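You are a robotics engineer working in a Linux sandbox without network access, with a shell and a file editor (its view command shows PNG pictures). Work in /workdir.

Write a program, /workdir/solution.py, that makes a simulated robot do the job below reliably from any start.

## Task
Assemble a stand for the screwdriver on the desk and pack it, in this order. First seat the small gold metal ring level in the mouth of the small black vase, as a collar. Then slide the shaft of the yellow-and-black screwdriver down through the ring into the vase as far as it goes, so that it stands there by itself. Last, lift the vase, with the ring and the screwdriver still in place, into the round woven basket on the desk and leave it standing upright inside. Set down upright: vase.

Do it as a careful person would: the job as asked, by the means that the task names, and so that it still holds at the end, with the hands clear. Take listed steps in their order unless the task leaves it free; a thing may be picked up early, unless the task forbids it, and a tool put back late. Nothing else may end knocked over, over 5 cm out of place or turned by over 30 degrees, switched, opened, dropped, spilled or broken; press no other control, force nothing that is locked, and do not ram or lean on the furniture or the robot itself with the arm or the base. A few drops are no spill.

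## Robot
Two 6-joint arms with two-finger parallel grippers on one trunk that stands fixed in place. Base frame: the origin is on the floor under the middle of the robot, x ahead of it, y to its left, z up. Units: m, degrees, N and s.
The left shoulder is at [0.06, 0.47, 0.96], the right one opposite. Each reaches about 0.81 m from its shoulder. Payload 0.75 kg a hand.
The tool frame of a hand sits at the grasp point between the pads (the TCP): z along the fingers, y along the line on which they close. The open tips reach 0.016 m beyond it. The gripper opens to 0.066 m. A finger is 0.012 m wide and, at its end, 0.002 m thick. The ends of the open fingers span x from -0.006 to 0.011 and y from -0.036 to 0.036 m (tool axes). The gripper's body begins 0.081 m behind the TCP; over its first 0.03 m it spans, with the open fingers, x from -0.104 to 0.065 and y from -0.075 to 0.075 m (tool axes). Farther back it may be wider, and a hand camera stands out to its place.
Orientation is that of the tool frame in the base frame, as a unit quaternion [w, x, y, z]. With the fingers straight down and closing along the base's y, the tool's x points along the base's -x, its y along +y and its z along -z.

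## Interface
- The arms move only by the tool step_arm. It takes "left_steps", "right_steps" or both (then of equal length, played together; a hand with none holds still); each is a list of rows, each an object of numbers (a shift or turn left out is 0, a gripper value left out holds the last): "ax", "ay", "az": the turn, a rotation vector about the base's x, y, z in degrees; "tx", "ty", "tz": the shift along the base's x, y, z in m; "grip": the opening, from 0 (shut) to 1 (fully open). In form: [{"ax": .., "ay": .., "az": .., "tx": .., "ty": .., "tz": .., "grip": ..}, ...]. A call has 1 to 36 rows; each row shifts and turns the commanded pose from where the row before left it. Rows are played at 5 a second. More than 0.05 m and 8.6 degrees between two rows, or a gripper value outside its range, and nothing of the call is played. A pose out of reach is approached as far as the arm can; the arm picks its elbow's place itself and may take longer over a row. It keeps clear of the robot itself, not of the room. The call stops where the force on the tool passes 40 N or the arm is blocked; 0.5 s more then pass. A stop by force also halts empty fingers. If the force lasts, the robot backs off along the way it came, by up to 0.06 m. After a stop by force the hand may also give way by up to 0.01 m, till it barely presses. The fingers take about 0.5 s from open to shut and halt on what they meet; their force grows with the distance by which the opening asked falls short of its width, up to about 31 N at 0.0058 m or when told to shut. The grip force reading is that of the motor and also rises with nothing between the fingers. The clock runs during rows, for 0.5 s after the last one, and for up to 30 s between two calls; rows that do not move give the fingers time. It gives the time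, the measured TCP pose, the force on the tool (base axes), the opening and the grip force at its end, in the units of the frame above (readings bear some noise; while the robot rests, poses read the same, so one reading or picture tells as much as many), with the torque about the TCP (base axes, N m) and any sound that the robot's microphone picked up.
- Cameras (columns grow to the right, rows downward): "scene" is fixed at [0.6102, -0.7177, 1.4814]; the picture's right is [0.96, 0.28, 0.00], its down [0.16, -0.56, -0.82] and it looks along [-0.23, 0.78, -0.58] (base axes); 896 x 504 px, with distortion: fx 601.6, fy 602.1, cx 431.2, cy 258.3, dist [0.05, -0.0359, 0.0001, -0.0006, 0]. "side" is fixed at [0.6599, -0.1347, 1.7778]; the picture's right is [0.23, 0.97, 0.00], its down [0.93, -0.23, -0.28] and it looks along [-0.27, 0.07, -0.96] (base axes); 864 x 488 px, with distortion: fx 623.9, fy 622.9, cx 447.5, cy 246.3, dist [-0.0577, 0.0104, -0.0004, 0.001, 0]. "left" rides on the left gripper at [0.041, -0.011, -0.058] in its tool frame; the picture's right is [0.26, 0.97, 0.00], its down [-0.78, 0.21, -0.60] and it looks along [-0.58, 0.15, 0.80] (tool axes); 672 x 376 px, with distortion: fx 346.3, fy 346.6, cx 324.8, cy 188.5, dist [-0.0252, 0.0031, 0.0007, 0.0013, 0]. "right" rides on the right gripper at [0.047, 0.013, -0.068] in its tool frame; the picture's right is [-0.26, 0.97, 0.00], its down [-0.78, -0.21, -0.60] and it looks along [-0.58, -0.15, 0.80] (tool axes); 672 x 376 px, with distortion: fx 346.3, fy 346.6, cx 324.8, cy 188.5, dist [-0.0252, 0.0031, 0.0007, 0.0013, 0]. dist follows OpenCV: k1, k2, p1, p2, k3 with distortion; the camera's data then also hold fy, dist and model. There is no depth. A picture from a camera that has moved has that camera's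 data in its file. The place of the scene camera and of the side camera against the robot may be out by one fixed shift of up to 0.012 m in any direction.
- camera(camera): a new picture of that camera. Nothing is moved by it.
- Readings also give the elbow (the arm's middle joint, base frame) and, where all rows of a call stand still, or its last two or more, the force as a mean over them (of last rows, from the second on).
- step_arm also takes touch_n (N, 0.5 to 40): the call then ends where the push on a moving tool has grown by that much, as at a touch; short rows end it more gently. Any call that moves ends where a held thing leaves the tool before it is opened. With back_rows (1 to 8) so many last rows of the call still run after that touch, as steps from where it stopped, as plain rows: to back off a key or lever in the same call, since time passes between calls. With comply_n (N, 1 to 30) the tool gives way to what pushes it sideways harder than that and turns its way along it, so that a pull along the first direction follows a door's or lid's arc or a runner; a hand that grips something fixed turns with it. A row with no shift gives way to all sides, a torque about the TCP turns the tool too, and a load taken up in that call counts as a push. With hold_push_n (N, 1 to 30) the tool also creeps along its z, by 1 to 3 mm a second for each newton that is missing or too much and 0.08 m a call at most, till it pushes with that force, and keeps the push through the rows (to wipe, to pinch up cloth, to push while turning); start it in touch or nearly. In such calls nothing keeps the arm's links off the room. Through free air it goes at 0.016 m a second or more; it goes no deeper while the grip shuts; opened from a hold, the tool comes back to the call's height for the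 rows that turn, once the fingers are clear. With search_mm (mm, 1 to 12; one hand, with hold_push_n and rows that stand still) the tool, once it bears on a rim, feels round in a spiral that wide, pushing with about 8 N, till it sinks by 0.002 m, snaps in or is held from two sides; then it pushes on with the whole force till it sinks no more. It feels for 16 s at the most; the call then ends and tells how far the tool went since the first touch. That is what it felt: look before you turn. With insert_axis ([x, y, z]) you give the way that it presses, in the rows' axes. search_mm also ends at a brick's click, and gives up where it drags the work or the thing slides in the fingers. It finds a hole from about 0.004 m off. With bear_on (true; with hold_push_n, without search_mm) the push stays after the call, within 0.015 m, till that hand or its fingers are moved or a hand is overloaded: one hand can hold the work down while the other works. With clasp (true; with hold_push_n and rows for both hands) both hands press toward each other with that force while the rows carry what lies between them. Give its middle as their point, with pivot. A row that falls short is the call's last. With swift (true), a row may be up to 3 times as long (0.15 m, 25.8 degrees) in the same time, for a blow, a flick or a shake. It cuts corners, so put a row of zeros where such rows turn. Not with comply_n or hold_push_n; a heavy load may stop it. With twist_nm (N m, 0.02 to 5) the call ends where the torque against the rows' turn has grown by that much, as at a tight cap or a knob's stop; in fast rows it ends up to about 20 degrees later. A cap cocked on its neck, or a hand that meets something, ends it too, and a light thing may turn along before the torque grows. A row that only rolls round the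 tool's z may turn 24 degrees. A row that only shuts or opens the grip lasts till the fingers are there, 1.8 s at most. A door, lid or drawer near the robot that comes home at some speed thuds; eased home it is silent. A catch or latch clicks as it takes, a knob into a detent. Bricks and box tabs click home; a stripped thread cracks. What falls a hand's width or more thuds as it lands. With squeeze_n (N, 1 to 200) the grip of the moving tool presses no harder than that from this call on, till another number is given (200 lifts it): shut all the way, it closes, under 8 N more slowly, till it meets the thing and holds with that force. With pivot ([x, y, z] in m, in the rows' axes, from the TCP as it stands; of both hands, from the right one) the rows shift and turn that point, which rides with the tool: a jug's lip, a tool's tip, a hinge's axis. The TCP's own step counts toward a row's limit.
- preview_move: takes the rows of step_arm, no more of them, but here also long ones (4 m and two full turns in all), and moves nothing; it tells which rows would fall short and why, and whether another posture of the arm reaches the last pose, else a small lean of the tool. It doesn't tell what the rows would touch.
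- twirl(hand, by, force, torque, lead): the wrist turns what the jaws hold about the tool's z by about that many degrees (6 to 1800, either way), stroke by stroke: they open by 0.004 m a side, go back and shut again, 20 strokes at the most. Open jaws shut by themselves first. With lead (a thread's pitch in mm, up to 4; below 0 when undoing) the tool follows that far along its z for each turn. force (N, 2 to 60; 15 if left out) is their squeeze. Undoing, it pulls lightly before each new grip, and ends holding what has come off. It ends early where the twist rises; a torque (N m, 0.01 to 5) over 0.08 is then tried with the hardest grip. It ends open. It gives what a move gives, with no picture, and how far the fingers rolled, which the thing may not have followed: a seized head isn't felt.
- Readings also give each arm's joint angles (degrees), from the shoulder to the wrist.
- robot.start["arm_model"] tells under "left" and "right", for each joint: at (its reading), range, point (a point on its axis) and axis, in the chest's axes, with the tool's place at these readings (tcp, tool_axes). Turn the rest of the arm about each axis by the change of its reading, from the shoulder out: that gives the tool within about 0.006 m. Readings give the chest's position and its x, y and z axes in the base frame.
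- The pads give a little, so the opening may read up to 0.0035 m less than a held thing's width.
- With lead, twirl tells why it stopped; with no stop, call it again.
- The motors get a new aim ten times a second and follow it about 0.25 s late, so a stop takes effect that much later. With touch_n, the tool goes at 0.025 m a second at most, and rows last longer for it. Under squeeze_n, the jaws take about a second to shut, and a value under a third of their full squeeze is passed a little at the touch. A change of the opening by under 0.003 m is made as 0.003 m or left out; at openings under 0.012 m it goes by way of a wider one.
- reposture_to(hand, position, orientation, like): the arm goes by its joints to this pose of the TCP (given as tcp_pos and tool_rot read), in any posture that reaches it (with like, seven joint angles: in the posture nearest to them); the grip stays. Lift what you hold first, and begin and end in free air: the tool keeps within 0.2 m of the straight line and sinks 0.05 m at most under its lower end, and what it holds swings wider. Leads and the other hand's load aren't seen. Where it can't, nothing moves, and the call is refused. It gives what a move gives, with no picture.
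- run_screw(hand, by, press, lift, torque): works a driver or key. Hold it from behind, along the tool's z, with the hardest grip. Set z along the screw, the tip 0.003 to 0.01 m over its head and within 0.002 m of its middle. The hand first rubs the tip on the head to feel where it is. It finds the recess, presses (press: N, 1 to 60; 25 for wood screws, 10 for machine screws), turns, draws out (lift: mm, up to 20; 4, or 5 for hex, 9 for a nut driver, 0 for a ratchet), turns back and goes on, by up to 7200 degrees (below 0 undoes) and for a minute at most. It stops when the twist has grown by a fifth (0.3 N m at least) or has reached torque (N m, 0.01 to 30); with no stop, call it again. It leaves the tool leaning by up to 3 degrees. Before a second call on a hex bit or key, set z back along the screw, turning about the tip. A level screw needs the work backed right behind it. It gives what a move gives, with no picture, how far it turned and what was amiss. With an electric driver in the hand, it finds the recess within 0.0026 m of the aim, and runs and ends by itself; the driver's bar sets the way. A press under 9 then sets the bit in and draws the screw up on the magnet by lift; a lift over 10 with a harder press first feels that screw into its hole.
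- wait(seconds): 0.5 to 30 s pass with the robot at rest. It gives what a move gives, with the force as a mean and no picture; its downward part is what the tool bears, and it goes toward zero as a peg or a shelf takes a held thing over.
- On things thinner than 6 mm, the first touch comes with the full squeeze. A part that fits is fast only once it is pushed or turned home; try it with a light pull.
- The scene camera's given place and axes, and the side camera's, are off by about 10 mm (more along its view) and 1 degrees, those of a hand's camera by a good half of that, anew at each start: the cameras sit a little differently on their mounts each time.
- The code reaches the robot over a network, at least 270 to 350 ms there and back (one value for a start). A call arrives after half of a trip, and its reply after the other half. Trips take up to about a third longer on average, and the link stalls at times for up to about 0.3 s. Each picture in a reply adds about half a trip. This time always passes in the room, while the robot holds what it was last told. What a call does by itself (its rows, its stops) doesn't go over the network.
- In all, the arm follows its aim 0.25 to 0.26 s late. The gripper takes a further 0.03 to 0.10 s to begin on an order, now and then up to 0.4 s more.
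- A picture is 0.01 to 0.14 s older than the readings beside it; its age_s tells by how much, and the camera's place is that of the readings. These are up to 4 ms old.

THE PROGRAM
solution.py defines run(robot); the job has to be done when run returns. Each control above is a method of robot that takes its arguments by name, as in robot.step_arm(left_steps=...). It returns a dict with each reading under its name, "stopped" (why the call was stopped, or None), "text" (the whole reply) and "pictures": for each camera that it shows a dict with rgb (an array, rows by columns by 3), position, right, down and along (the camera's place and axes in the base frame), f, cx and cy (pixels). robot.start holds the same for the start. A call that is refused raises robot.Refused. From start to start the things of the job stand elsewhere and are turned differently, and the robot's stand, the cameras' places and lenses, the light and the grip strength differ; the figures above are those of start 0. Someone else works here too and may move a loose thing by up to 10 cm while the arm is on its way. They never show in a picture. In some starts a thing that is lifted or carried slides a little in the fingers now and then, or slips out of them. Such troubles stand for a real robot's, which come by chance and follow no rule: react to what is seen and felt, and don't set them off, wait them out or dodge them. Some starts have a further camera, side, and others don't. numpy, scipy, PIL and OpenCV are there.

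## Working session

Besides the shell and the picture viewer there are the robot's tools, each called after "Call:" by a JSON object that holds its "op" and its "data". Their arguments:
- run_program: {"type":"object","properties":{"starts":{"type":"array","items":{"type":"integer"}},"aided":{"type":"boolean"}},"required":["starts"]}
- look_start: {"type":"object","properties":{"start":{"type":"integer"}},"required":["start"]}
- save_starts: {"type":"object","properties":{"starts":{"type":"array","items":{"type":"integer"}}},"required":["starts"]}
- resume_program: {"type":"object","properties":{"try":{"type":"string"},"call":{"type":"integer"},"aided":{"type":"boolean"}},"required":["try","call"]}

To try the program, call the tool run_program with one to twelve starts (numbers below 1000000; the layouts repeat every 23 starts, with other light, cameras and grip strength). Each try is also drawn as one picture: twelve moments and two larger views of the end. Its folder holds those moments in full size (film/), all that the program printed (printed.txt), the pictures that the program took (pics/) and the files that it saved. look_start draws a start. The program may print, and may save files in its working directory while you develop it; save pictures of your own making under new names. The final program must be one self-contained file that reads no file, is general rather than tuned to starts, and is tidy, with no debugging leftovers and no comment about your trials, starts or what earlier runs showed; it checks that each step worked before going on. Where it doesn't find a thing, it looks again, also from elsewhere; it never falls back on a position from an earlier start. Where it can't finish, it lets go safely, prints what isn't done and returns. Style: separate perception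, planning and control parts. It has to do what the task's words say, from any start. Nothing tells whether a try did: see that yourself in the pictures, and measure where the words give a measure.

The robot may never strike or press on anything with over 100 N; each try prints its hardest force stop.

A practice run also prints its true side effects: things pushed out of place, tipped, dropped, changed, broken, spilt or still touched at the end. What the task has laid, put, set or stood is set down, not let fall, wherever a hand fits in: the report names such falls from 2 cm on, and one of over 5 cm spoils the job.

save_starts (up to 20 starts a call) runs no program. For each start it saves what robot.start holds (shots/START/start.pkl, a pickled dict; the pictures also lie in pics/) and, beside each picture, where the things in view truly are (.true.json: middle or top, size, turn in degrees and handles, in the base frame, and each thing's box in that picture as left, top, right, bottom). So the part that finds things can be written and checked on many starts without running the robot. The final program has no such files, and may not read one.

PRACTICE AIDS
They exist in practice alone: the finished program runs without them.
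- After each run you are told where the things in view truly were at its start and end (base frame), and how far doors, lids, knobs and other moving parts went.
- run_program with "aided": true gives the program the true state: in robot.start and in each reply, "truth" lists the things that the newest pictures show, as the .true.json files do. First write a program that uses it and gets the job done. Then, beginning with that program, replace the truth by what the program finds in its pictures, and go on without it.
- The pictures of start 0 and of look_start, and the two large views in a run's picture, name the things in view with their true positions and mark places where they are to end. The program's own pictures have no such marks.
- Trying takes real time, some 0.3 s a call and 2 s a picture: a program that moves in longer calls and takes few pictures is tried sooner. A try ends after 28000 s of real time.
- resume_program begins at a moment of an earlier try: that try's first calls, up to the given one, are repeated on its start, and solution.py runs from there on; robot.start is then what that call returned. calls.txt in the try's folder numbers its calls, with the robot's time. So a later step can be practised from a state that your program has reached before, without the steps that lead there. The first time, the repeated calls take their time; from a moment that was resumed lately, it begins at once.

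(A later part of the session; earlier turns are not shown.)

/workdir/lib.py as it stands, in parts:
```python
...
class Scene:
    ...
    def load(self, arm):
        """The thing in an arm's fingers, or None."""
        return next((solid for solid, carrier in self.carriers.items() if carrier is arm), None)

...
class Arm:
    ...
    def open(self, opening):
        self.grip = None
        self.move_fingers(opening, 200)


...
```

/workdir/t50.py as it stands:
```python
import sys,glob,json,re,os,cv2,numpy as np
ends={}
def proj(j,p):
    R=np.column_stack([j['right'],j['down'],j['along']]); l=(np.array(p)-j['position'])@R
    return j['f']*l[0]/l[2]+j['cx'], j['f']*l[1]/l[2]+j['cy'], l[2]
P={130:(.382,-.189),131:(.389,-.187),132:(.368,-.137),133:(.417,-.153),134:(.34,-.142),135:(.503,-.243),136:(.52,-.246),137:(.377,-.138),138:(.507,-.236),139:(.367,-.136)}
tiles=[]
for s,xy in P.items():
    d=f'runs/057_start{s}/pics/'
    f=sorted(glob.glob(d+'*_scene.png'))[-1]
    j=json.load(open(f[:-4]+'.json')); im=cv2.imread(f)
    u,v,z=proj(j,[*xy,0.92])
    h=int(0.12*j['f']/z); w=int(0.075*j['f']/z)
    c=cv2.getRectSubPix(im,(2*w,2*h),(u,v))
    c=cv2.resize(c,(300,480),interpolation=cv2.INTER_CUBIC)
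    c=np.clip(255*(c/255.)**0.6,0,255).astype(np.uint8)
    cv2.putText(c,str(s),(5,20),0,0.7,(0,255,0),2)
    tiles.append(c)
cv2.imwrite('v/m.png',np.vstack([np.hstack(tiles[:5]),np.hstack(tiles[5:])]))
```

Call:
{"op": "run_program", "data": {"starts": [130,131,132,133,134,135,136,137,138,139], "aided": false}}

```text
start 130: the program ran to its end; ended at 339 s after 230 calls; force stops 0; side effects: none; picture: runs/057_start130/film.png
truly, at the start (base frame, m): throwing ring middle [0.4, 0.01, 0.805], turned 0.0 degrees; clay vase middle [0.37, 0.13, 0.855], turned 0.0 degrees; cross screwdriver middle [0.53, -0.07, 0.815], turned 0.0 degrees; coiled basket middle [0.38, -0.187, 0.835], turned -170.0 degrees; display turntable switch middle [0.486, 0.11, 0.846], turned to -0.0 degrees (shut 0.0, open 36.0); clay hen middle [0.38, 0.29, 0.848], turned -90.0 degrees; voice fader middle [0.402, -0.32, 0.85], slid to 0.0 (shut 0.0, open 0.064); keys fader middle [0.402, -0.376, 0.85], slid to 0.0 (shut 0.0, open 0.064); voice bass knob middle [0.51, -0.32, 0.85], turned to 130.0 degrees (shut 0.0, open 260.0); display turntable middle [0.59, 0.18, 0.817], turned -90.0 degrees; display turntable plate middle [0.61, 0.18, 0.841], turned to 0.0 degrees (shut 0.0, open 360.0)
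truly, at the end (base frame, m): throwing ring middle [0.382, -0.189, 0.916], turned -42.0 degrees; clay vase middle [0.382, -0.189, 0.86], turned -22.0 degrees; cross screwdriver middle [0.382, -0.193, 0.917], turned -80.0 degrees; coiled basket middle [0.38, -0.187, 0.835], turned -170.0 degrees; voice fader middle [0.402, -0.32, 0.85], slid to 0.0 (shut 0.0, open 0.064); clay hen middle [0.38, 0.29, 0.848], turned -90.0 degrees; keys fader middle [0.402, -0.376, 0.85], slid to 0.0 (shut 0.0, open 0.064); tape fader middle [0.402, -0.432, 0.85], slid to 0.0 (shut 0.0, open 0.064); main fader middle [0.402, -0.488, 0.85], slid to 0.0 (shut 0.0, open 0.064); voice bass knob middle [0.51, -0.32, 0.85], turned to 130.0 degrees (shut 0.0, open 260.0); keys bass knob middle [0.51, -0.376, 0.85], turned to 130.0 degrees (shut 0.0, open 260.0); display turntable switch middle [0.486, 0.11, 0.846], turned to -0.0 degrees (shut 0.0, open 36.0); tape bass knob middle [0.51, -0.432, 0.85], turned to 130.0 degrees (shut 0.0, open 260.0)
truly, parts that move: display turntable switch turns from 0 (shut) to 36 (open) degrees: -0 at the start, -0 to -0 on the way, -0 at the end; voice fader slides from 0 (shut) to 64 (open) mm: 0 at the start, 0 to 0 on the way, 0 at the end; keys fader slides from 0 (shut) to 64 (open) mm: 0 at the start, 0 to 0 on the way, 0 at the end; voice bass knob turns from 0 (shut) to 260 (open) degrees: 130 at the start, 130 to 130 on the way, 130 at the end; display turntable plate turns from 0 (shut) to 360 (open) degrees: 0 at the start, 0 to 0 on the way, 0 at the end; tape fader slides from 0 (shut) to 64 (open) mm: 0 at the start, 0 to 0 on the way, 0 at the end; main fader slides from 0 (shut) to 64 (open) mm: 0 at the start, 0 to 0 on the way, 0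 at the end; keys bass knob turns from 0 (shut) to 260 (open) degrees: 130 at the start, 130 to 130 on the way, 130 at the end
Setback: the screwdriver is no longer where it was.
Done: the vase stands in the basket, with the ring and the screwdriver in place.

start 131: the program ran to its end; ended at 324 s after 208 calls; force stops 0; side effects: none; picture: runs/057_start131/film.png
truly, at the start (base frame, m): throwing ring middle [0.4, 0.01, 0.805], turned 0.0 degrees; clay vase middle [0.37, 0.13, 0.855], turned 0.0 degrees; cross screwdriver middle [0.53, -0.07, 0.815], turned 0.0 degrees; coiled basket middle [0.388, -0.188, 0.835], turned 179.0 degrees; display turntable switch middle [0.486, 0.11, 0.846], turned to -0.0 degrees (shut 0.0, open 36.0); clay hen middle [0.38, 0.29, 0.848], turned -90.0 degrees; voice fader middle [0.402, -0.32, 0.85], slid to 0.0 (shut 0.0, open 0.064); keys fader middle [0.402, -0.376, 0.85], slid to 0.0 (shut 0.0, open 0.064); voice bass knob middle [0.51, -0.32, 0.85], turned to 130.0 degrees (shut 0.0, open 260.0); display turntable middle [0.59, 0.18, 0.817], turned -90.0 degrees; display turntable plate middle [0.61, 0.18, 0.841], turned to 0.0 degrees (shut 0.0, open 360.0)
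truly, at the end (base frame, m): throwing ring middle [0.389, -0.187, 0.913], turned -19.0 degrees; clay vase middle [0.389, -0.187, 0.86], turned -19.0 degrees; cross screwdriver middle [0.387, -0.187, 0.914], turned 27.0 degrees; coiled basket middle [0.388, -0.188, 0.835], turned 179.0 degrees; voice fader middle [0.402, -0.32, 0.85], slid to 0.0 (shut 0.0, open 0.064); keys fader middle [0.402, -0.376, 0.85], slid to 0.0 (shut 0.0, open 0.064); clay hen middle [0.38, 0.29, 0.848], turned -90.0 degrees; tape fader middle [0.402, -0.432, 0.85], slid to 0.0 (shut 0.0, open 0.064); main fader middle [0.402, -0.488, 0.85], slid to 0.0 (shut 0.0, open 0.064); voice bass knob middle [0.51, -0.32, 0.85], turned to 130.0 degrees (shut 0.0, open 260.0); keys bass knob middle [0.51, -0.376, 0.85], turned to 130.0 degrees (shut 0.0, open 260.0); tape bass knob middle [0.51, -0.432, 0.85], turned to 130.0 degrees (shut 0.0, open 260.0); display turntable switch middle [0.486, 0.11, 0.846], turned to -0.0 degrees (shut 0.0, open 36.0); voice treble knob middle [0.562, -0.32, 0.85], turned to 130.0 degrees (shut 0.0, open 260.0); record button middle [0.41, -0.545, 0.844], slid to -0.0 (shut 0.0, open 0.003)
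truly, parts that move: display turntable switch turns from 0 (shut) to 36 (open) degrees: -0 at the start, -0 to -0 on the way, -0 at the end; voice fader slides from 0 (shut) to 64 (open) mm: 0 at the start, 0 to 0 on the way, 0 at the end; keys fader slides from 0 (shut) to 64 (open) mm: 0 at the start, 0 to 0 on the way, 0 at the end; voice bass knob turns from 0 (shut) to 260 (open) degrees: 130 at the start, 130 to 130 on the way, 130 at the end; display turntable plate turns from 0 (shut) to 360 (open) degrees: 0 at the start, 0 to 0 on the way, 0 at the end; tape fader slides from 0 (shut) to 64 (open) mm: 0 at the start, 0 to 0 on the way, 0 at the end; main fader slides from 0 (shut) to 64 (open) mm: 0 at the start, 0 to 0 on the way, 0 at the end; keys bass knob turns from 0 (shut) to 260 (open) degrees: 130 at the start, 130 to 130 on the way, 130 at the end
Done: the vase stands in the basket, with the ring and the screwdriver in place.

start 132: the program ran to its end; ended at 343 s after 230 calls; force stops 0; side effects: none; picture: runs/057_start132/film.png
truly, at the start (base frame, m): throwing ring middle [0.35, 0.06, 0.805], turned 0.0 degrees; clay vase middle [0.32, 0.18, 0.855], turned 0.0 degrees; cross screwdriver middle [0.48, -0.02, 0.815], turned 0.0 degrees; coiled basket middle [0.367, -0.136, 0.835], turned 173.0 degrees; display turntable switch middle [0.436, 0.16, 0.846], turned to -0.0 degrees (shut 0.0, open 36.0); voice fader middle [0.352, -0.27, 0.85], slid to 0.0 (shut 0.0, open 0.064); clay hen middle [0.33, 0.34, 0.848], turned -90.0 degrees; keys fader middle [0.352, -0.326, 0.85], slid to 0.0 (shut 0.0, open 0.064); voice bass knob middle [0.46, -0.27, 0.85], turned to 130.0 degrees (shut 0.0, open 260.0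); display turntable plate middle [0.56, 0.23, 0.841], turned to 0.0 degrees (shut 0.0, open 360.0); voice treble knob middle [0.512, -0.27, 0.85], turned to 130.0 degrees (shut 0.0, open 260.0); display turntable middle [0.54, 0.23, 0.817], turned -90.0 degrees; keys bass knob middle [0.46, -0.326, 0.85], turned to 130.0 degrees (shut 0.0, open 260.0); tape fader middle [0.352, -0.382, 0.85], slid to 0.0 (shut 0.0, open 0.064); keys treble knob middle [0.512, -0.326, 0.85], turned to 130.0 degrees (shut 0.0, open 260.0); voice gain knob middle [0.564, -0.27, 0.85], turned to 0.0 degrees (shut 0.0, open 260.0)
truly, at the end (base frame, m): throwing ring middle [0.368, -0.137, 0.913], turned -19.0 degrees; clay vase middle [0.368, -0.137, 0.86], turned -19.0 degrees; cross screwdriver middle [0.364, -0.139, 0.915], turned -157.0 degrees; coiled basket middle [0.367, -0.136, 0.835], turned 173.0 degrees; voice fader middle [0.352, -0.27, 0.85], slid to 0.0 (shut 0.0, open 0.064); keys fader middle [0.352, -0.326, 0.85], slid to 0.0 (shut 0.0, open 0.064); tape fader middle [0.352, -0.382, 0.85], slid to 0.0 (shut 0.0, open 0.064); clay hen middle [0.33, 0.34, 0.848], turned -90.0 degrees; main fader middle [0.352, -0.438, 0.85], slid to 0.0 (shut 0.0, open 0.064); voice bass knob middle [0.46, -0.27, 0.85], turned to 130.0 degrees (shut 0.0, open 260.0); keys bass knob middle [0.46, -0.326, 0.85], turned to 130.0 degrees (shut 0.0, open 260.0); display turntable switch middle [0.436, 0.16, 0.846], turned to -0.0 degrees (shut 0.0, open 36.0); tape bass knob middle [0.46, -0.382, 0.85], turned to 130.0 degrees (shut 0.0, open 260.0); record button middle [0.36, -0.495, 0.844], slid to -0.0 (shut 0.0, open 0.003); voice treble knob middle [0.512, -0.27, 0.85], turned to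 130.0 degrees (shut 0.0, open 260.0); sound mixer middle [0.46, -0.38, 0.946], turned -90.0 degrees
truly, parts that move: display turntable switch turns from 0 (shut) to 36 (open) degrees: -0 at the start, -0 to -0 on the way, -0 at the end; voice fader slides from 0 (shut) to 64 (open) mm: 0 at the start, 0 to 0 on the way, 0 at the end; keys fader slides from 0 (shut) to 64 (open) mm: 0 at the start, 0 to 0 on the way, 0 at the end; voice bass knob turns from 0 (shut) to 260 (open) degrees: 130 at the start, 130 to 130 on the way, 130 at the end; display turntable plate turns from 0 (shut) to 360 (open) degrees: 0 at the start, 0 to 0 on the way, 0 at the end; voice treble knob turns from 0 (shut) to 260 (open) degrees: 130 at the start, 130 to 130 on the way, 130 at the end; keys bass knob turns from 0 (shut) to 260 (open) degrees: 130 at the start, 130 to 130 on the way, 130 at the end; tape fader slides from 0 (shut) to 64 (open) mm: 0 at the start, 0 to 0 on the way, 0 at the end
Done: the vase stands in the basket, with the ring and the screwdriver in place.

start 133: the program ran to its end; ended at 350 s after 232 calls; force stops 0; side effects: none; picture: runs/057_start133/film.png
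truly, at the start (base frame, m): throwing ring middle [0.45, 0.06, 0.805], turned 0.0 degrees; clay vase middle [0.42, 0.18, 0.855], turned 0.0 degrees; cross screwdriver middle [0.58, -0.02, 0.815], turned 0.0 degrees; coiled basket middle [0.424, -0.144, 0.835], turned 93.0 degrees; clay hen middle [0.43, 0.34, 0.848], turned -90.0 degrees; display turntable switch middle [0.536, 0.16, 0.846], turned to -0.0 degrees (shut 0.0, open 36.0); voice fader middle [0.452, -0.27, 0.85], slid to 0.0 (shut 0.0, open 0.064); keys fader middle [0.452, -0.326, 0.85], slid to 0.0 (shut 0.0, open 0.064); voice bass knob middle [0.56, -0.27, 0.85], turned to 130.0 degrees (shut 0.0, open 260.0); display turntable middle [0.64, 0.23, 0.817], turned -90.0 degrees; display turntable plate middle [0.66, 0.23, 0.841], turned to 0.0 degrees (shut 0.0, open 360.0); tape fader middle [0.452, -0.382, 0.85], slid to 0.0 (shut 0.0, open 0.064)
truly, at the end (base frame, m): throwing ring middle [0.417, -0.152, 0.913], turned -17.0 degrees; clay vase middle [0.417, -0.153, 0.86], turned -17.0 degrees; cross screwdriver middle [0.419, -0.151, 0.914], turned -158.0 degrees; coiled basket middle [0.424, -0.144, 0.835], turned 93.0 degrees; voice fader middle [0.452, -0.27, 0.85], slid to 0.0 (shut 0.0, open 0.064); keys fader middle [0.452, -0.326, 0.85], slid to 0.0 (shut 0.0, open 0.064); tape fader middle [0.452, -0.382, 0.85], slid to 0.0 (shut 0.0, open 0.064); clay hen middle [0.43, 0.34, 0.848], turned -90.0 degrees; main fader middle [0.452, -0.438, 0.85], slid to 0.0 (shut 0.0, open 0.064); voice bass knob middle [0.56, -0.27, 0.85], turned to 130.0 degrees (shut 0.0, open 260.0); record button middle [0.46, -0.495, 0.844], slid to -0.0 (shut 0.0, open 0.003); keys bass knob middle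 [0.56, -0.326, 0.85], turned to 130.0 degrees (shut 0.0, open 260.0)
truly, parts that move: display turntable switch turns from 0 (shut) to 36 (open) degrees: -0 at the start, -0 to -0 on the way, -0 at the end; voice fader slides from 0 (shut) to 64 (open) mm: 0 at the start, 0 to 0 on the way, 0 at the end; keys fader slides from 0 (shut) to 64 (open) mm: 0 at the start, 0 to 0 on the way, 0 at the end; voice bass knob turns from 0 (shut) to 260 (open) degrees: 130 at the start, 130 to 130 on the way, 130 at the end; display turntable plate turns from 0 (shut) to 360 (open) degrees: 0 at the start, 0 to 0 on the way, 0 at the end; tape fader slides from 0 (shut) to 64 (open) mm: 0 at the start, 0 to 0 on the way, 0 at the end; main fader slides from 0 (shut) to 64 (open) mm: 0 at the start, 0 to 0 on the way, 0 at the end; record button slides from 0 (shut) to 3 (open) mm: -0 at the start, -0 to -0 on the way, -0 at the end
Setback: the ring is not level yet.
Done: the vase stands in the basket, with the ring and the screwdriver in place.

start 134: the program ran to its end; ended at 316 s after 217 calls; force stops 0; side effects: none; picture: runs/057_start134/film.png
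truly, at the start (base frame, m): throwing ring middle [0.35, 0.06, 0.805], turned 0.0 degrees; clay vase middle [0.32, 0.18, 0.855], turned 0.0 degrees; cross screwdriver middle [0.48, -0.02, 0.815], turned 0.0 degrees; coiled basket middle [0.339, -0.142, 0.835], turned 1.0 degrees; display turntable switch middle [0.436, 0.16, 0.846], turned to -0.0 degrees (shut 0.0, open 36.0); clay hen middle [0.33, 0.34, 0.848], turned -90.0 degrees; voice fader middle [0.352, -0.27, 0.85], slid to 0.0 (shut 0.0, open 0.064); display turntable plate middle [0.56, 0.23, 0.841], turned to 0.0 degrees (shut 0.0, open 360.0); display turntable middle [0.54, 0.23, 0.817], turned -90.0 degrees; keys fader middle [0.352, -0.326, 0.85], slid to 0.0 (shut 0.0, open 0.064); voice bass knob middle [0.46, -0.27, 0.85], turned to 130.0 degrees (shut 0.0, open 260.0); voice treble knob middle [0.512, -0.27, 0.85], turned to 130.0 degrees (shut 0.0, open 260.0); keys bass knob middle [0.46, -0.326, 0.85], turned to 130.0 degrees (shut 0.0, open 260.0); tape fader middle [0.352, -0.382, 0.85], slid to 0.0 (shut 0.0, open 0.064); keys treble knob middle [0.512, -0.326, 0.85], turned to 130.0 degrees (shut 0.0, open 260.0); voice gain knob middle [0.564, -0.27, 0.85], turned to 0.0 degrees (shut 0.0, open 260.0)
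truly, at the end (base frame, m): throwing ring middle [0.34, -0.142, 0.913], turned -16.0 degrees; clay vase middle [0.34, -0.142, 0.86], turned -17.0 degrees; cross screwdriver middle [0.339, -0.142, 0.914], turned 47.0 degrees; coiled basket middle [0.339, -0.142, 0.835], turned 1.0 degrees; voice fader middle [0.352, -0.27, 0.85], slid to 0.0 (shut 0.0, open 0.064); keys fader middle [0.352, -0.326, 0.85], slid to 0.0 (shut 0.0, open 0.064); tape fader middle [0.352, -0.382, 0.85], slid to 0.0 (shut 0.0, open 0.064); clay hen middle [0.33, 0.34, 0.848], turned -90.0 degrees; main fader middle [0.352, -0.438, 0.85], slid to 0.0 (shut 0.0, open 0.064); voice bass knob middle [0.46, -0.27, 0.85], turned to 130.0 degrees (shut 0.0, open 260.0); keys bass knob middle [0.46, -0.326, 0.85], turned to 130.0 degrees (shut 0.0, open 260.0); display turntable switch middle [0.436, 0.16, 0.846], turned to -0.0 degrees (shut 0.0, open 36.0); tape bass knob middle [0.46, -0.382, 0.85], turned to 130.0 degrees (shut 0.0, open 260.0); record button middle [0.36, -0.495, 0.844], slid to -0.0 (shut 0.0, open 0.003); voice treble knob middle [0.512, -0.27, 0.85], turned to 130.0 degrees (shut 0.0, open 260.0); sound mixer middle [0.46, -0.38, 0.946], turned -90.0 degrees
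truly, parts that move: display turntable switch turns from 0 (shut) to 36 (open) degrees: -0 at the start, -0 to -0 on the way, -0 at the end; voice fader slides from 0 (shut) to 64 (open) mm: 0 at the start, 0 to 0 on the way, 0 at the end; display turntable plate turns from 0 (shut) to 360 (open) degrees: 0 at the start, 0 to 0 on the way, 0 at the end; keys fader slides from 0 (shut) to 64 (open) mm: 0 at the start, 0 to 0 on the way, 0 at the end; voice bass knob turns from 0 (shut) to 260 (open) degrees: 130 at the start, 130 to 130 on the way, 130 at the end; voice treble knob turns from 0 (shut) to 260 (open) degrees: 130 at the start, 130 to 130 on the way, 130 at the end; keys bass knob turns from 0 (shut) to 260 (open) degrees: 130 at the start, 130 to 130 on the way, 130 at the end; tape fader slides from 0 (shut) to 64 (open) mm: 0 at the start, 0 to 0 on the way, 0 at the end
Done: the vase stands in the basket, with the ring and the screwdriver in place.

start 135: the program ran to its end; ended at 408 s after 284 calls; force stops 0; side effects: none; picture: runs/057_start135/film.png
truly, at the start (base frame, m): throwing ring middle [0.4, -0.04, 0.805], turned 0.0 degrees; clay vase middle [0.37, 0.08, 0.855], turned 0.0 degrees; cross screwdriver middle [0.53, -0.12, 0.815], turned 0.0 degrees; coiled basket middle [0.501, -0.243, 0.835], turned 90.0 degrees; voice fader middle [0.402, -0.37, 0.85], slid to 0.0 (shut 0.0, open 0.064); clay hen middle [0.38, 0.24, 0.848], turned -90.0 degrees; display turntable switch middle [0.486, 0.06, 0.846], turned to -0.0 degrees (shut 0.0, open 36.0); keys fader middle [0.402, -0.426, 0.85], slid to 0.0 (shut 0.0, open 0.064); voice bass knob middle [0.51, -0.37, 0.85], turned to 130.0 degrees (shut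 0.0, open 260.0); voice treble knob middle [0.562, -0.37, 0.85], turned to 130.0 degrees (shut 0.0, open 260.0); tape fader middle [0.402, -0.482, 0.85], slid to 0.0 (shut 0.0, open 0.064); keys bass knob middle [0.51, -0.426, 0.85], turned to 130.0 degrees (shut 0.0, open 260.0); keys treble knob middle [0.562, -0.426, 0.85], turned to 130.0 degrees (shut 0.0, open 260.0); voice gain knob middle [0.614, -0.37, 0.85], turned to 0.0 degrees (shut 0.0, open 260.0); display turntable plate middle [0.61, 0.13, 0.841], turned to 0.0 degrees (shut 0.0, open 360.0); display turntable middle [0.59, 0.13, 0.817], turned -90.0 degrees
truly, at the end (base frame, m): throwing ring middle [0.503, -0.243, 0.916], turned -20.0 degrees; clay vase middle [0.503, -0.243, 0.86], turned -33.0 degrees; cross screwdriver middle [0.503, -0.247, 0.917], turned -122.0 degrees; coiled basket middle [0.501, -0.243, 0.835], turned 90.0 degrees; clay hen middle [0.38, 0.24, 0.848], turned -90.0 degrees; voice fader middle [0.402, -0.37, 0.85], slid to 0.0 (shut 0.0, open 0.064); keys fader middle [0.402, -0.426, 0.85], slid to 0.0 (shut 0.0, open 0.064); tape fader middle [0.402, -0.482, 0.85], slid to 0.0 (shut 0.0, open 0.064); voice bass knob middle [0.51, -0.37, 0.85], turned to 130.0 degrees (shut 0.0, open 260.0); right wardrobe door middle [0.334, 0.67, 1.14], turned to -0.0 degrees (shut 0.0, open 108.0)
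truly, parts that move: voice fader slides from 0 (shut) to 64 (open) mm: 0 at the start, 0 to 0 on the way, 0 at the end; display turntable switch turns from 0 (shut) to 36 (open) degrees: -0 at the start, -0 to -0 on the way, -0 at the end; keys fader slides from 0 (shut) to 64 (open) mm: 0 at the start, 0 to 0 on the way, 0 at the end; voice bass knob turns from 0 (shut) to 260 (open) degrees: 130 at the start, 130 to 130 on the way, 130 at the end; voice treble knob turns from 0 (shut) to 260 (open) degrees: 130 at the start, 130 to 130 on the way, 130 at the end; tape fader slides from 0 (shut) to 64 (open) mm: 0 at the start, 0 to 0 on the way, 0 at the end; keys bass knob turns from 0 (shut) to 260 (open) degrees: 130 at the start, 130 to 130 on the way, 130 at the end; keys treble knob turns from 0 (shut) to 260 (open) degrees: 130 at the start, 130 to 130 on the way, 130 at the end
Setback: the screwdriver is no longer where it was.
Setback: the screwdriver was hemmed in, and had to be drawn clear.
Setback: the load has slipped out of the right hand.
Done: the vase stands in the basket, with the ring and the screwdriver in place.

start 136: the program ran to its end; ended at 323 s after 211 calls; force stops 0; side effects: none; picture: runs/057_start136/film.png
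truly, at the start (base frame, m): throwing ring middle [0.4, -0.04, 0.805], turned 0.0 degrees; clay vase middle [0.37, 0.08, 0.855], turned 0.0 degrees; cross screwdriver middle [0.53, -0.12, 0.815], turned 0.0 degrees; coiled basket middle [0.522, -0.243, 0.835], turned -92.0 degrees; clay hen middle [0.38, 0.24, 0.848], turned -90.0 degrees; display turntable switch middle [0.486, 0.06, 0.846], turned to -0.0 degrees (shut 0.0, open 36.0); voice fader middle [0.402, -0.37, 0.85], slid to 0.0 (shut 0.0, open 0.064); display turntable middle [0.59, 0.13, 0.817], turned -90.0 degrees; display turntable plate middle [0.61, 0.13, 0.841], turned to 0.0 degrees (shut 0.0, open 360.0); keys fader middle [0.402, -0.426, 0.85], slid to 0.0 (shut 0.0, open 0.064)
truly, at the end (base frame, m): throwing ring middle [0.52, -0.246, 0.913], turned -33.0 degrees; clay vase middle [0.52, -0.246, 0.86], turned -33.0 degrees; cross screwdriver middle [0.518, -0.245, 0.914], turned 6.0 degrees; coiled basket middle [0.522, -0.243, 0.835], turned -92.0 degrees; voice fader middle [0.402, -0.37, 0.85], slid to 0.0 (shut 0.0, open 0.064); clay hen middle [0.38, 0.24, 0.848], turned -90.0 degrees; keys fader middle [0.402, -0.426, 0.85], slid to 0.0 (shut 0.0, open 0.064); tape fader middle [0.402, -0.482, 0.85], slid to 0.0 (shut 0.0, open 0.064); voice bass knob middle [0.51, -0.37, 0.85], turned to 130.0 degrees (shut 0.0, open 260.0); main fader middle [0.402, -0.538, 0.85], slid to 0.0 (shut 0.0, open 0.064); keys bass knob middle [0.51, -0.426, 0.85], turned to 130.0 degrees (shut 0.0, open 260.0); right wardrobe door middle [0.334, 0.67, 1.14], turned to 0.0 degrees (shut 0.0, open 108.0)
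truly, parts that move: display turntable switch turns from 0 (shut) to 36 (open) degrees: -0 at the start, -0 to -0 on the way, -0 at the end; voice fader slides from 0 (shut) to 64 (open) mm: 0 at the start, 0 to 0 on the way, 0 at the end; display turntable plate turns from 0 (shut) to 360 (open) degrees: 0 at the start, 0 to 0 on the way, 0 at the end; keys fader slides from 0 (shut) to 64 (open) mm: 0 at the start, 0 to 0 on the way, 0 at the end; right wardrobe door turns from 0 (shut) to 108 (open) degrees: 0 at the start, 0 to 0 on the way, 0 at the end; tape fader slides from 0 (shut) to 64 (open) mm: 0 at the start, 0 to 0 on the way, 0 at the end; voice bass knob turns from 0 (shut) to 260 (open) degrees: 130 at the start, 130 to 130 on the way, 130 at the end; main fader slides from 0 (shut) to 64 (open) mm: 0 at the start, 0 to 0 on the way, 0 at the end
Done: the vase stands in the basket, with the ring and the screwdriver in place.

start 137: the program ran to its end; ended at 322 s after 231 calls; force stops 0; side effects: none; picture: runs/057_start137/film.png
truly, at the start (base frame, m): throwing ring middle [0.35, 0.06, 0.805], turned 0.0 degrees; clay vase middle [0.32, 0.18, 0.855], turned 0.0 degrees; cross screwdriver middle [0.48, -0.02, 0.815], turned 0.0 degrees; coiled basket middle [0.378, -0.137, 0.835], turned -170.0 degrees; display turntable switch middle [0.436, 0.16, 0.846], turned to -0.0 degrees (shut 0.0, open 36.0); voice fader middle [0.352, -0.27, 0.85], slid to 0.0 (shut 0.0, open 0.064); clay hen middle [0.33, 0.34, 0.848], turned -90.0 degrees; voice bass knob middle [0.46, -0.27, 0.85], turned to 130.0 degrees (shut 0.0, open 260.0); keys fader middle [0.352, -0.326, 0.85], slid to 0.0 (shut 0.0, open 0.064);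 voice treble knob middle [0.512, -0.27, 0.85], turned to 130.0 degrees (shut 0.0, open 260.0); display turntable plate middle [0.56, 0.23, 0.841], turned to 0.0 degrees (shut 0.0, open 360.0); keys bass knob middle [0.46, -0.326, 0.85], turned to 130.0 degrees (shut 0.0, open 260.0); display turntable middle [0.54, 0.23, 0.817], turned -90.0 degrees; tape fader middle [0.352, -0.382, 0.85], slid to 0.0 (shut 0.0, open 0.064); voice gain knob middle [0.564, -0.27, 0.85], turned to 0.0 degrees (shut 0.0, open 260.0); keys treble knob middle [0.512, -0.326, 0.85], turned to 130.0 degrees (shut 0.0, open 260.0)
truly, at the end (base frame, m): throwing ring middle [0.377, -0.138, 0.915], turned -14.0 degrees; clay vase middle [0.377, -0.138, 0.86], turned -20.0 degrees; cross screwdriver middle [0.373, -0.137, 0.916], turned 162.0 degrees; coiled basket middle [0.378, -0.137, 0.835], turned -170.0 degrees; voice fader middle [0.352, -0.27, 0.85], slid to 0.0 (shut 0.0, open 0.064); keys fader middle [0.352, -0.326, 0.85], slid to 0.0 (shut 0.0, open 0.064); tape fader middle [0.352, -0.382, 0.85], slid to 0.0 (shut 0.0, open 0.064); clay hen middle [0.33, 0.34, 0.848], turned -90.0 degrees; main fader middle [0.352, -0.438, 0.85], slid to 0.0 (shut 0.0, open 0.064); voice bass knob middle [0.46, -0.27, 0.85], turned to 130.0 degrees (shut 0.0, open 260.0); keys bass knob middle [0.46, -0.326, 0.85], turned to 130.0 degrees (shut 0.0, open 260.0); tape bass knob middle [0.46, -0.382, 0.85], turned to 130.0 degrees (shut 0.0, open 260.0); display turntable switch middle [0.436, 0.16, 0.846], turned to -0.0 degrees (shut 0.0, open 36.0); record button middle [0.36, -0.495, 0.844], slid to -0.0 (shut 0.0, open 0.003); sound mixer middle [0.46, -0.38, 0.946], turned -90.0 degrees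; voice treble knob middle [0.512, -0.27, 0.85], turned to 130.0 degrees (shut 0.0, open 260.0)
truly, parts that move: display turntable switch turns from 0 (shut) to 36 (open) degrees: -0 at the start, -0 to -0 on the way, -0 at the end; voice fader slides from 0 (shut) to 64 (open) mm: 0 at the start, 0 to 0 on the way, 0 at the end; voice bass knob turns from 0 (shut) to 260 (open) degrees: 130 at the start, 130 to 130 on the way, 130 at the end; keys fader slides from 0 (shut) to 64 (open) mm: 0 at the start, 0 to 0 on the way, 0 at the end; voice treble knob turns from 0 (shut) to 260 (open) degrees: 130 at the start, 130 to 130 on the way, 130 at the end; display turntable plate turns from 0 (shut) to 360 (open) degrees: 0 at the start, 0 to 0 on the way, 0 at the end; keys bass knob turns from 0 (shut) to 260 (open) degrees: 130 at the start, 130 to 130 on the way, 130 at the end; tape fader slides from 0 (shut) to 64 (open) mm: 0 at the start, 0 to 0 on the way, 0 at the end
Setback: the screwdriver is no longer where it was.
Done: the vase stands in the basket, with the ring and the screwdriver in place.

start 138: the program ran to its end; ended at 306 s after 206 calls; force stops 0; side effects: none; picture: runs/057_start138/film.png
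truly, at the start (base frame, m): throwing ring middle [0.45, -0.04, 0.805], turned 0.0 degrees; clay vase middle [0.42, 0.08, 0.855], turned 0.0 degrees; cross screwdriver middle [0.58, -0.12, 0.815], turned 0.0 degrees; coiled basket middle [0.506, -0.237, 0.835], turned -6.0 degrees; clay hen middle [0.43, 0.24, 0.848], turned -90.0 degrees; display turntable switch middle [0.536, 0.06, 0.846], turned to -0.0 degrees (shut 0.0, open 36.0); voice fader middle [0.452, -0.37, 0.85], slid to 0.0 (shut 0.0, open 0.064)
truly, at the end (base frame, m): throwing ring middle [0.507, -0.236, 0.913], turned -27.0 degrees; clay vase middle [0.507, -0.236, 0.86], turned -27.0 degrees; cross screwdriver middle [0.507, -0.238, 0.914], turned 75.0 degrees; coiled basket middle [0.506, -0.237, 0.835], turned -6.0 degrees; voice fader middle [0.452, -0.37, 0.85], slid to 0.0 (shut 0.0, open 0.064); clay hen middle [0.43, 0.24, 0.848], turned -90.0 degrees; keys fader middle [0.452, -0.426, 0.85], slid to 0.0 (shut 0.0, open 0.064); tape fader middle [0.452, -0.482, 0.85], slid to 0.0 (shut 0.0, open 0.064)
truly, parts that move: display turntable switch turns from 0 (shut) to 36 (open) degrees: -0 at the start, -0 to -0 on the way, -0 at the end; voice fader slides from 0 (shut) to 64 (open) mm: 0 at the start, 0 to 0 on the way, 0 at the end; keys fader slides from 0 (shut) to 64 (open) mm: 0 at the start, 0 to 0 on the way, 0 at the end; tape fader slides from 0 (shut) to 64 (open) mm: 0 at the start, 0 to 0 on the way, 0 at the end; display turntable plate turns from 0 (shut) to 360 (open) degrees: 0 at the start, 0 to 0 on the way, 0 at the end; voice bass knob turns from 0 (shut) to 260 (open) degrees: 130 at the start, 130 to 130 on the way, 130 at the end; voice treble knob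 turns from 0 (shut) to 260 (open) degrees: 130 at the start, 130 to 130 on the way, 130 at the end; voice gain knob turns from 0 (shut) to 260 (open) degrees: 0 at the start, 0 to 0 on the way, 0 at the end
Done: the vase stands in the basket, with the ring and the screwdriver in place.

start 139: the program ran to its end; ended at 337 s after 225 calls; force stops 0; side effects: none; picture: runs/057_start139/film.png
truly, at the start (base frame, m): throwing ring middle [0.4, 0.06, 0.805], turned 0.0 degrees; clay vase middle [0.37, 0.18, 0.855], turned 0.0 degrees; cross screwdriver middle [0.53, -0.02, 0.815], turned 0.0 degrees; coiled basket middle [0.364, -0.137, 0.835], turned -92.0 degrees; display turntable switch middle [0.486, 0.16, 0.846], turned to -0.0 degrees (shut 0.0, open 36.0); clay hen middle [0.38, 0.34, 0.848], turned -90.0 degrees; voice fader middle [0.402, -0.27, 0.85], slid to 0.0 (shut 0.0, open 0.064); keys fader middle [0.402, -0.326, 0.85], slid to 0.0 (shut 0.0, open 0.064); display turntable plate middle [0.61, 0.23, 0.841], turned to 0.0 degrees (shut 0.0, open 360.0); display turntable middle [0.59, 0.23, 0.817], turned -90.0 degrees; voice bass knob middle [0.51, -0.27, 0.85], turned to 130.0 degrees (shut 0.0, open 260.0); tape fader middle [0.402, -0.382, 0.85], slid to 0.0 (shut 0.0, open 0.064); keys bass knob middle [0.51, -0.326, 0.85], turned to 130.0 degrees (shut 0.0, open 260.0); voice treble knob middle [0.562, -0.27, 0.85], turned to 130.0 degrees (shut 0.0, open 260.0)
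truly, at the end (base frame, m): throwing ring middle [0.367, -0.136, 0.916], turned 12.0 degrees; clay vase middle [0.367, -0.136, 0.86], turned -10.0 degrees; cross screwdriver middle [0.365, -0.138, 0.917], turned 75.0 degrees; coiled basket middle [0.364, -0.137, 0.835], turned -92.0 degrees; voice fader middle [0.402, -0.27, 0.85], slid to 0.0 (shut 0.0, open 0.064); keys fader middle [0.402, -0.326, 0.85], slid to 0.0 (shut 0.0, open 0.064); tape fader middle [0.402, -0.382, 0.85], slid to 0.0 (shut 0.0, open 0.064); clay hen middle [0.38, 0.34, 0.848], turned -90.0 degrees; main fader middle [0.402, -0.438, 0.85], slid to 0.0 (shut 0.0, open 0.064); voice bass knob middle [0.51, -0.27, 0.85], turned to 130.0 degrees (shut 0.0, open 260.0); keys bass knob middle [0.51, -0.326, 0.85], turned to 130.0 degrees (shut 0.0, open 260.0); display turntable switch middle [0.486, 0.16, 0.846], turned to -0.0 degrees (shut 0.0, open 36.0); tape bass knob middle [0.51, -0.382, 0.85], turned to 130.0 degrees (shut 0.0, open 260.0); sound mixer middle [0.51, -0.38, 0.946], turned -90.0 degrees; voice treble knob middle [0.562, -0.27, 0.85], turned to 130.0 degrees (shut 0.0, open 260.0)
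truly, parts that move: display turntable switch turns from 0 (shut) to 36 (open) degrees: -0 at the start, -0 to -0 on the way, -0 at the end; voice fader slides from 0 (shut) to 64 (open) mm: 0 at the start, 0 to 0 on the way, 0 at the end; keys fader slides from 0 (shut) to 64 (open) mm: 0 at the start, 0 to 0 on the way, 0 at the end; display turntable plate turns from 0 (shut) to 360 (open) degrees: 0 at the start, 0 to 0 on the way, 0 at the end; voice bass knob turns from 0 (shut) to 260 (open) degrees: 130 at the start, 130 to 130 on the way, 130 at the end; tape fader slides from 0 (shut) to 64 (open) mm: 0 at the start, 0 to 0 on the way, 0 at the end; keys bass knob turns from 0 (shut) to 260 (open) degrees: 130 at the start, 130 to 130 on the way, 130 at the end; voice treble knob turns from 0 (shut) to 260 (open) degrees: 130 at the start, 130 to 130 on the way, 130 at the end
Done: the vase stands in the basket, with the ring and the screwdriver in place.
```

```bash
cd /workdir; md5sum solution.py v/solution_final_b.py runs/057_start135/solution.py; sed -i 's/^P=.*/P={130:(.382,-.189),131:(.389,-.187),132:(.368,-.137),133:(.417,-.153),134:(.34,-.142),135:(.503,-.243),136:(.52,-.246),137:(.377,-.138),138:(.507,-.236),139:(.367,-.136)}/; s/049_start/057_start/' t50.py && python3 t50.py; grep reposture runs/057_start135/calls.txt; ls runs/057_start135/film | tr '\n' ' '
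```

```text
2dae4457c0bf3e81f8a71f03b534534e  solution.py
2dae4457c0bf3e81f8a71f03b534534e  v/solution_final_b.py
2dae4457c0bf3e81f8a71f03b534534e  runs/057_start135/solution.py
1 0.9 s reposture_to
2 2.0 s reposture_to
222 325.8 s reposture_to
00_0s.png 01_47s.png 02_107s.png 03_140s.png 04_168s.png 05_206s.png 06_250s.png 07_299s.png 08_333s.png 09_344s.png 10_380s.png 11_408s.png 
```

View /workdir/v/m.png

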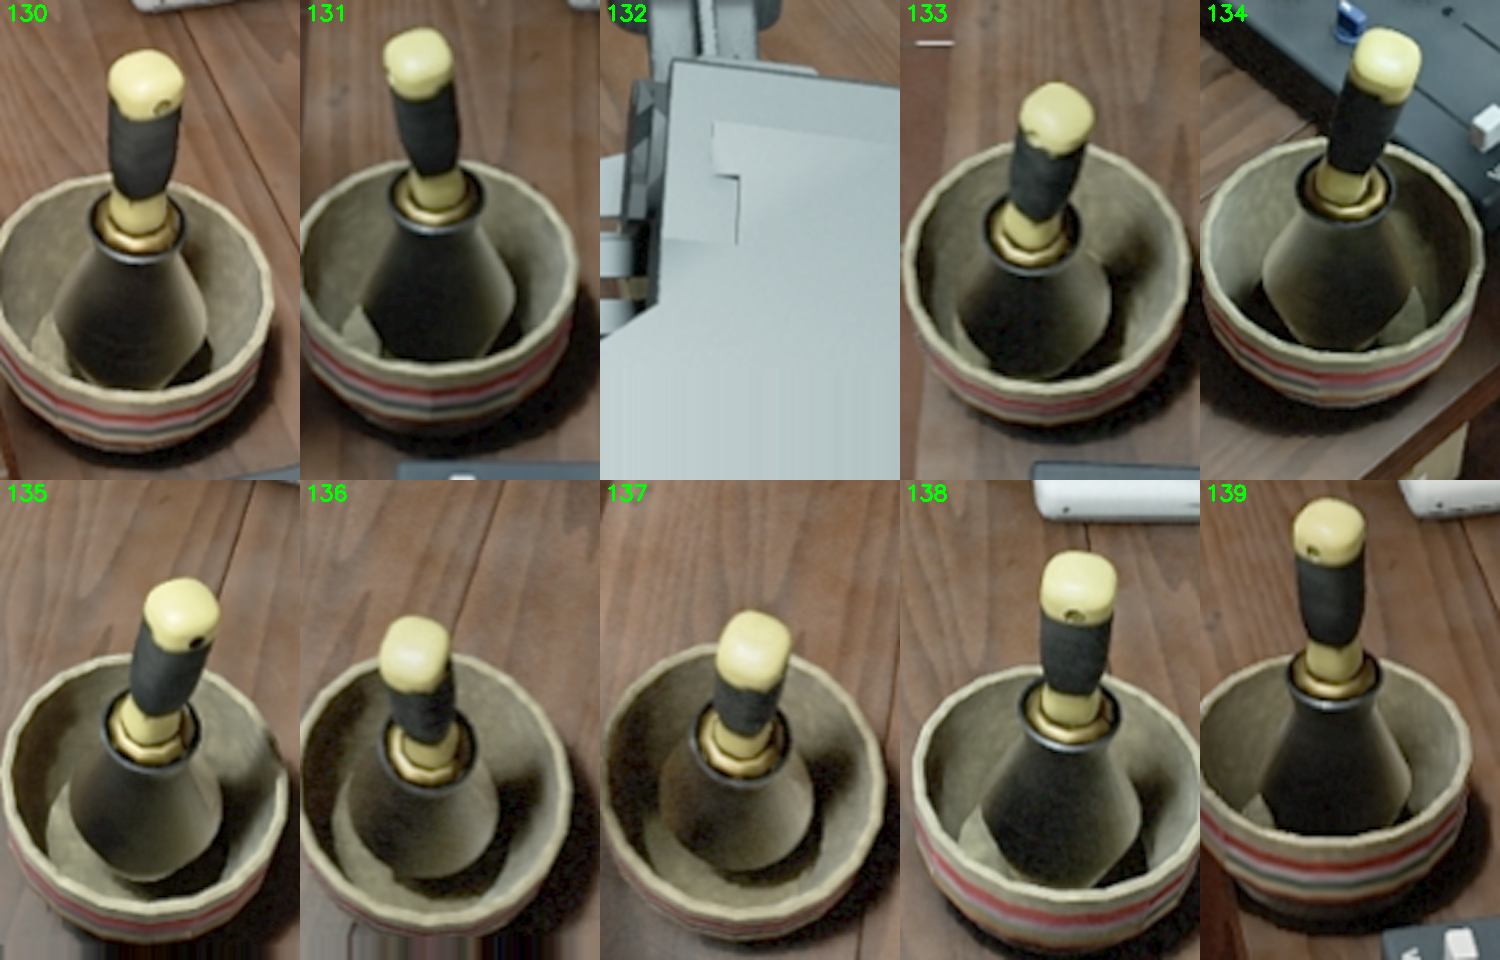

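View /workdir/runs/057_start135/film.png

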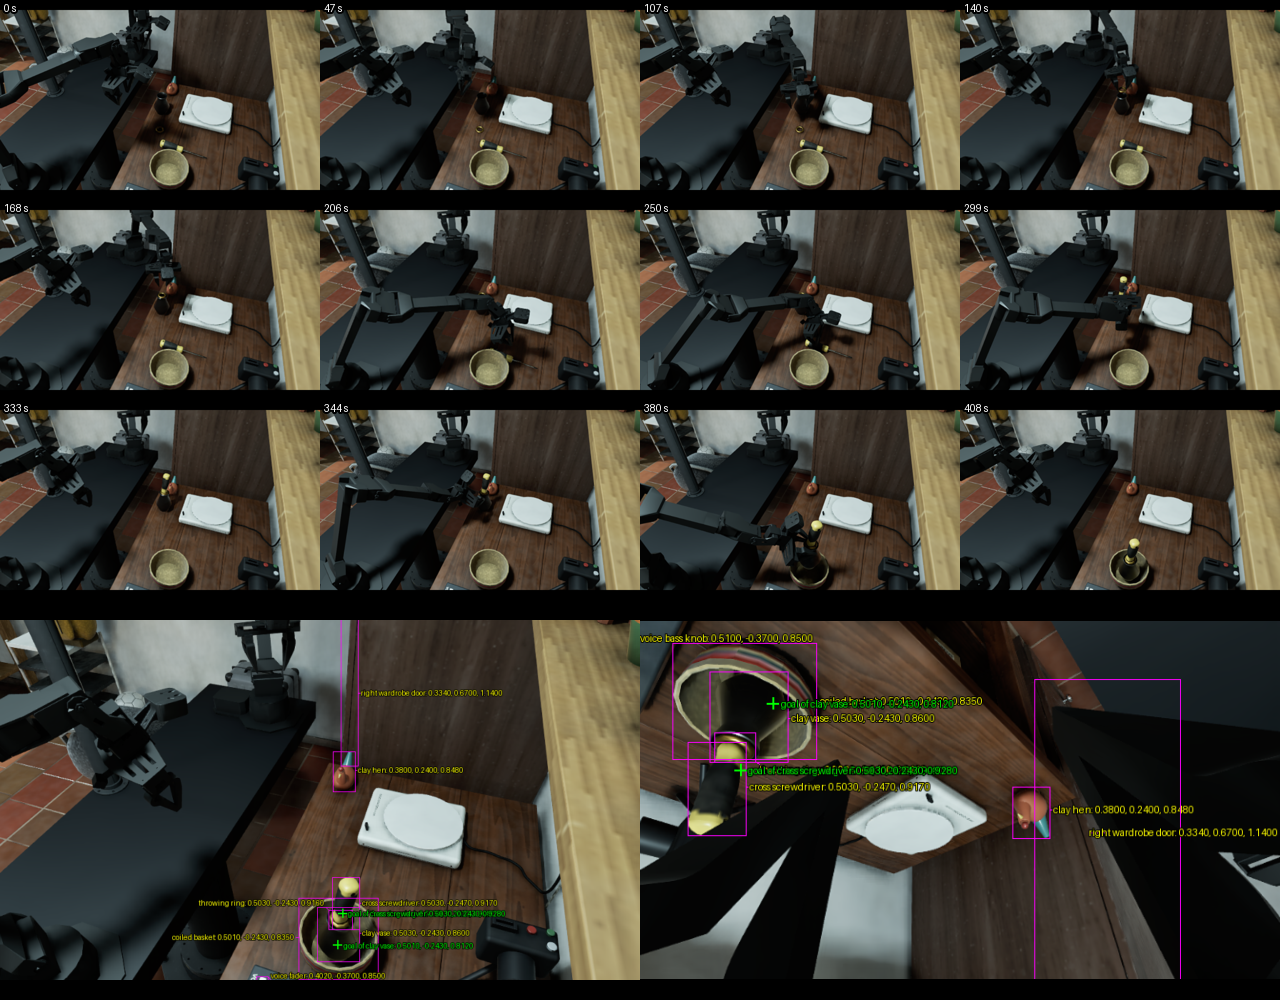

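```bash
cd /workdir && python3 - <<'E'
import glob,json,cv2,numpy as np
tiles=[]
for f in sorted(glob.glob('runs/057_start132/pics/*.png'))[-4:]:
    if f.endswith('scene.png'): continue
    j=json.load(open(f[:-4]+'.json')); im=cv2.imread(f)
    R=np.column_stack([j['right'],j['down'],j['along']]); l=(np.array([.368,-.137,.92])-j['position'])@R
    u,v=j['f']*l[0]/l[2]+j['cx'], j['f']*l[1]/l[2]+j['cy']; h=int(.13*j['f']/l[2])
    c=cv2.resize(cv2.getRectSubPix(im,(2*h,2*h),(u,v)),(450,450),interpolation=cv2.INTER_CUBIC)
    c=np.clip(255*(c/255.)**0.6,0,255).astype(np.uint8); cv2.putText(c,f.split('/')[-1],(5,20),0,0.6,(0,255,0),2); tiles.append(c)
cv2.imwrite('v/m.png',np.hstack(tiles))
E
```

```text
(no output)
```

View /workdir/v/m.png

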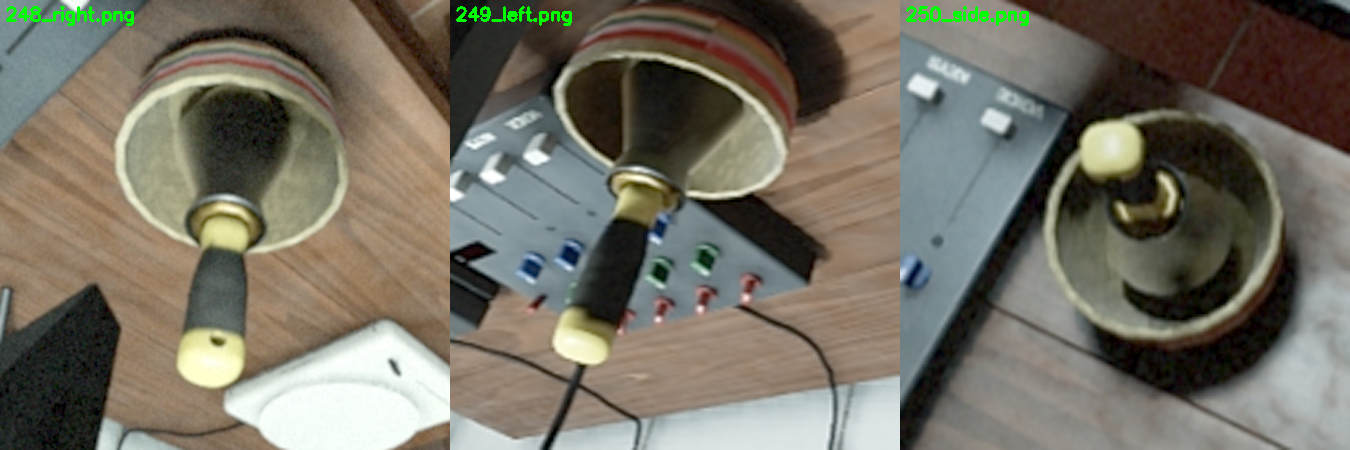

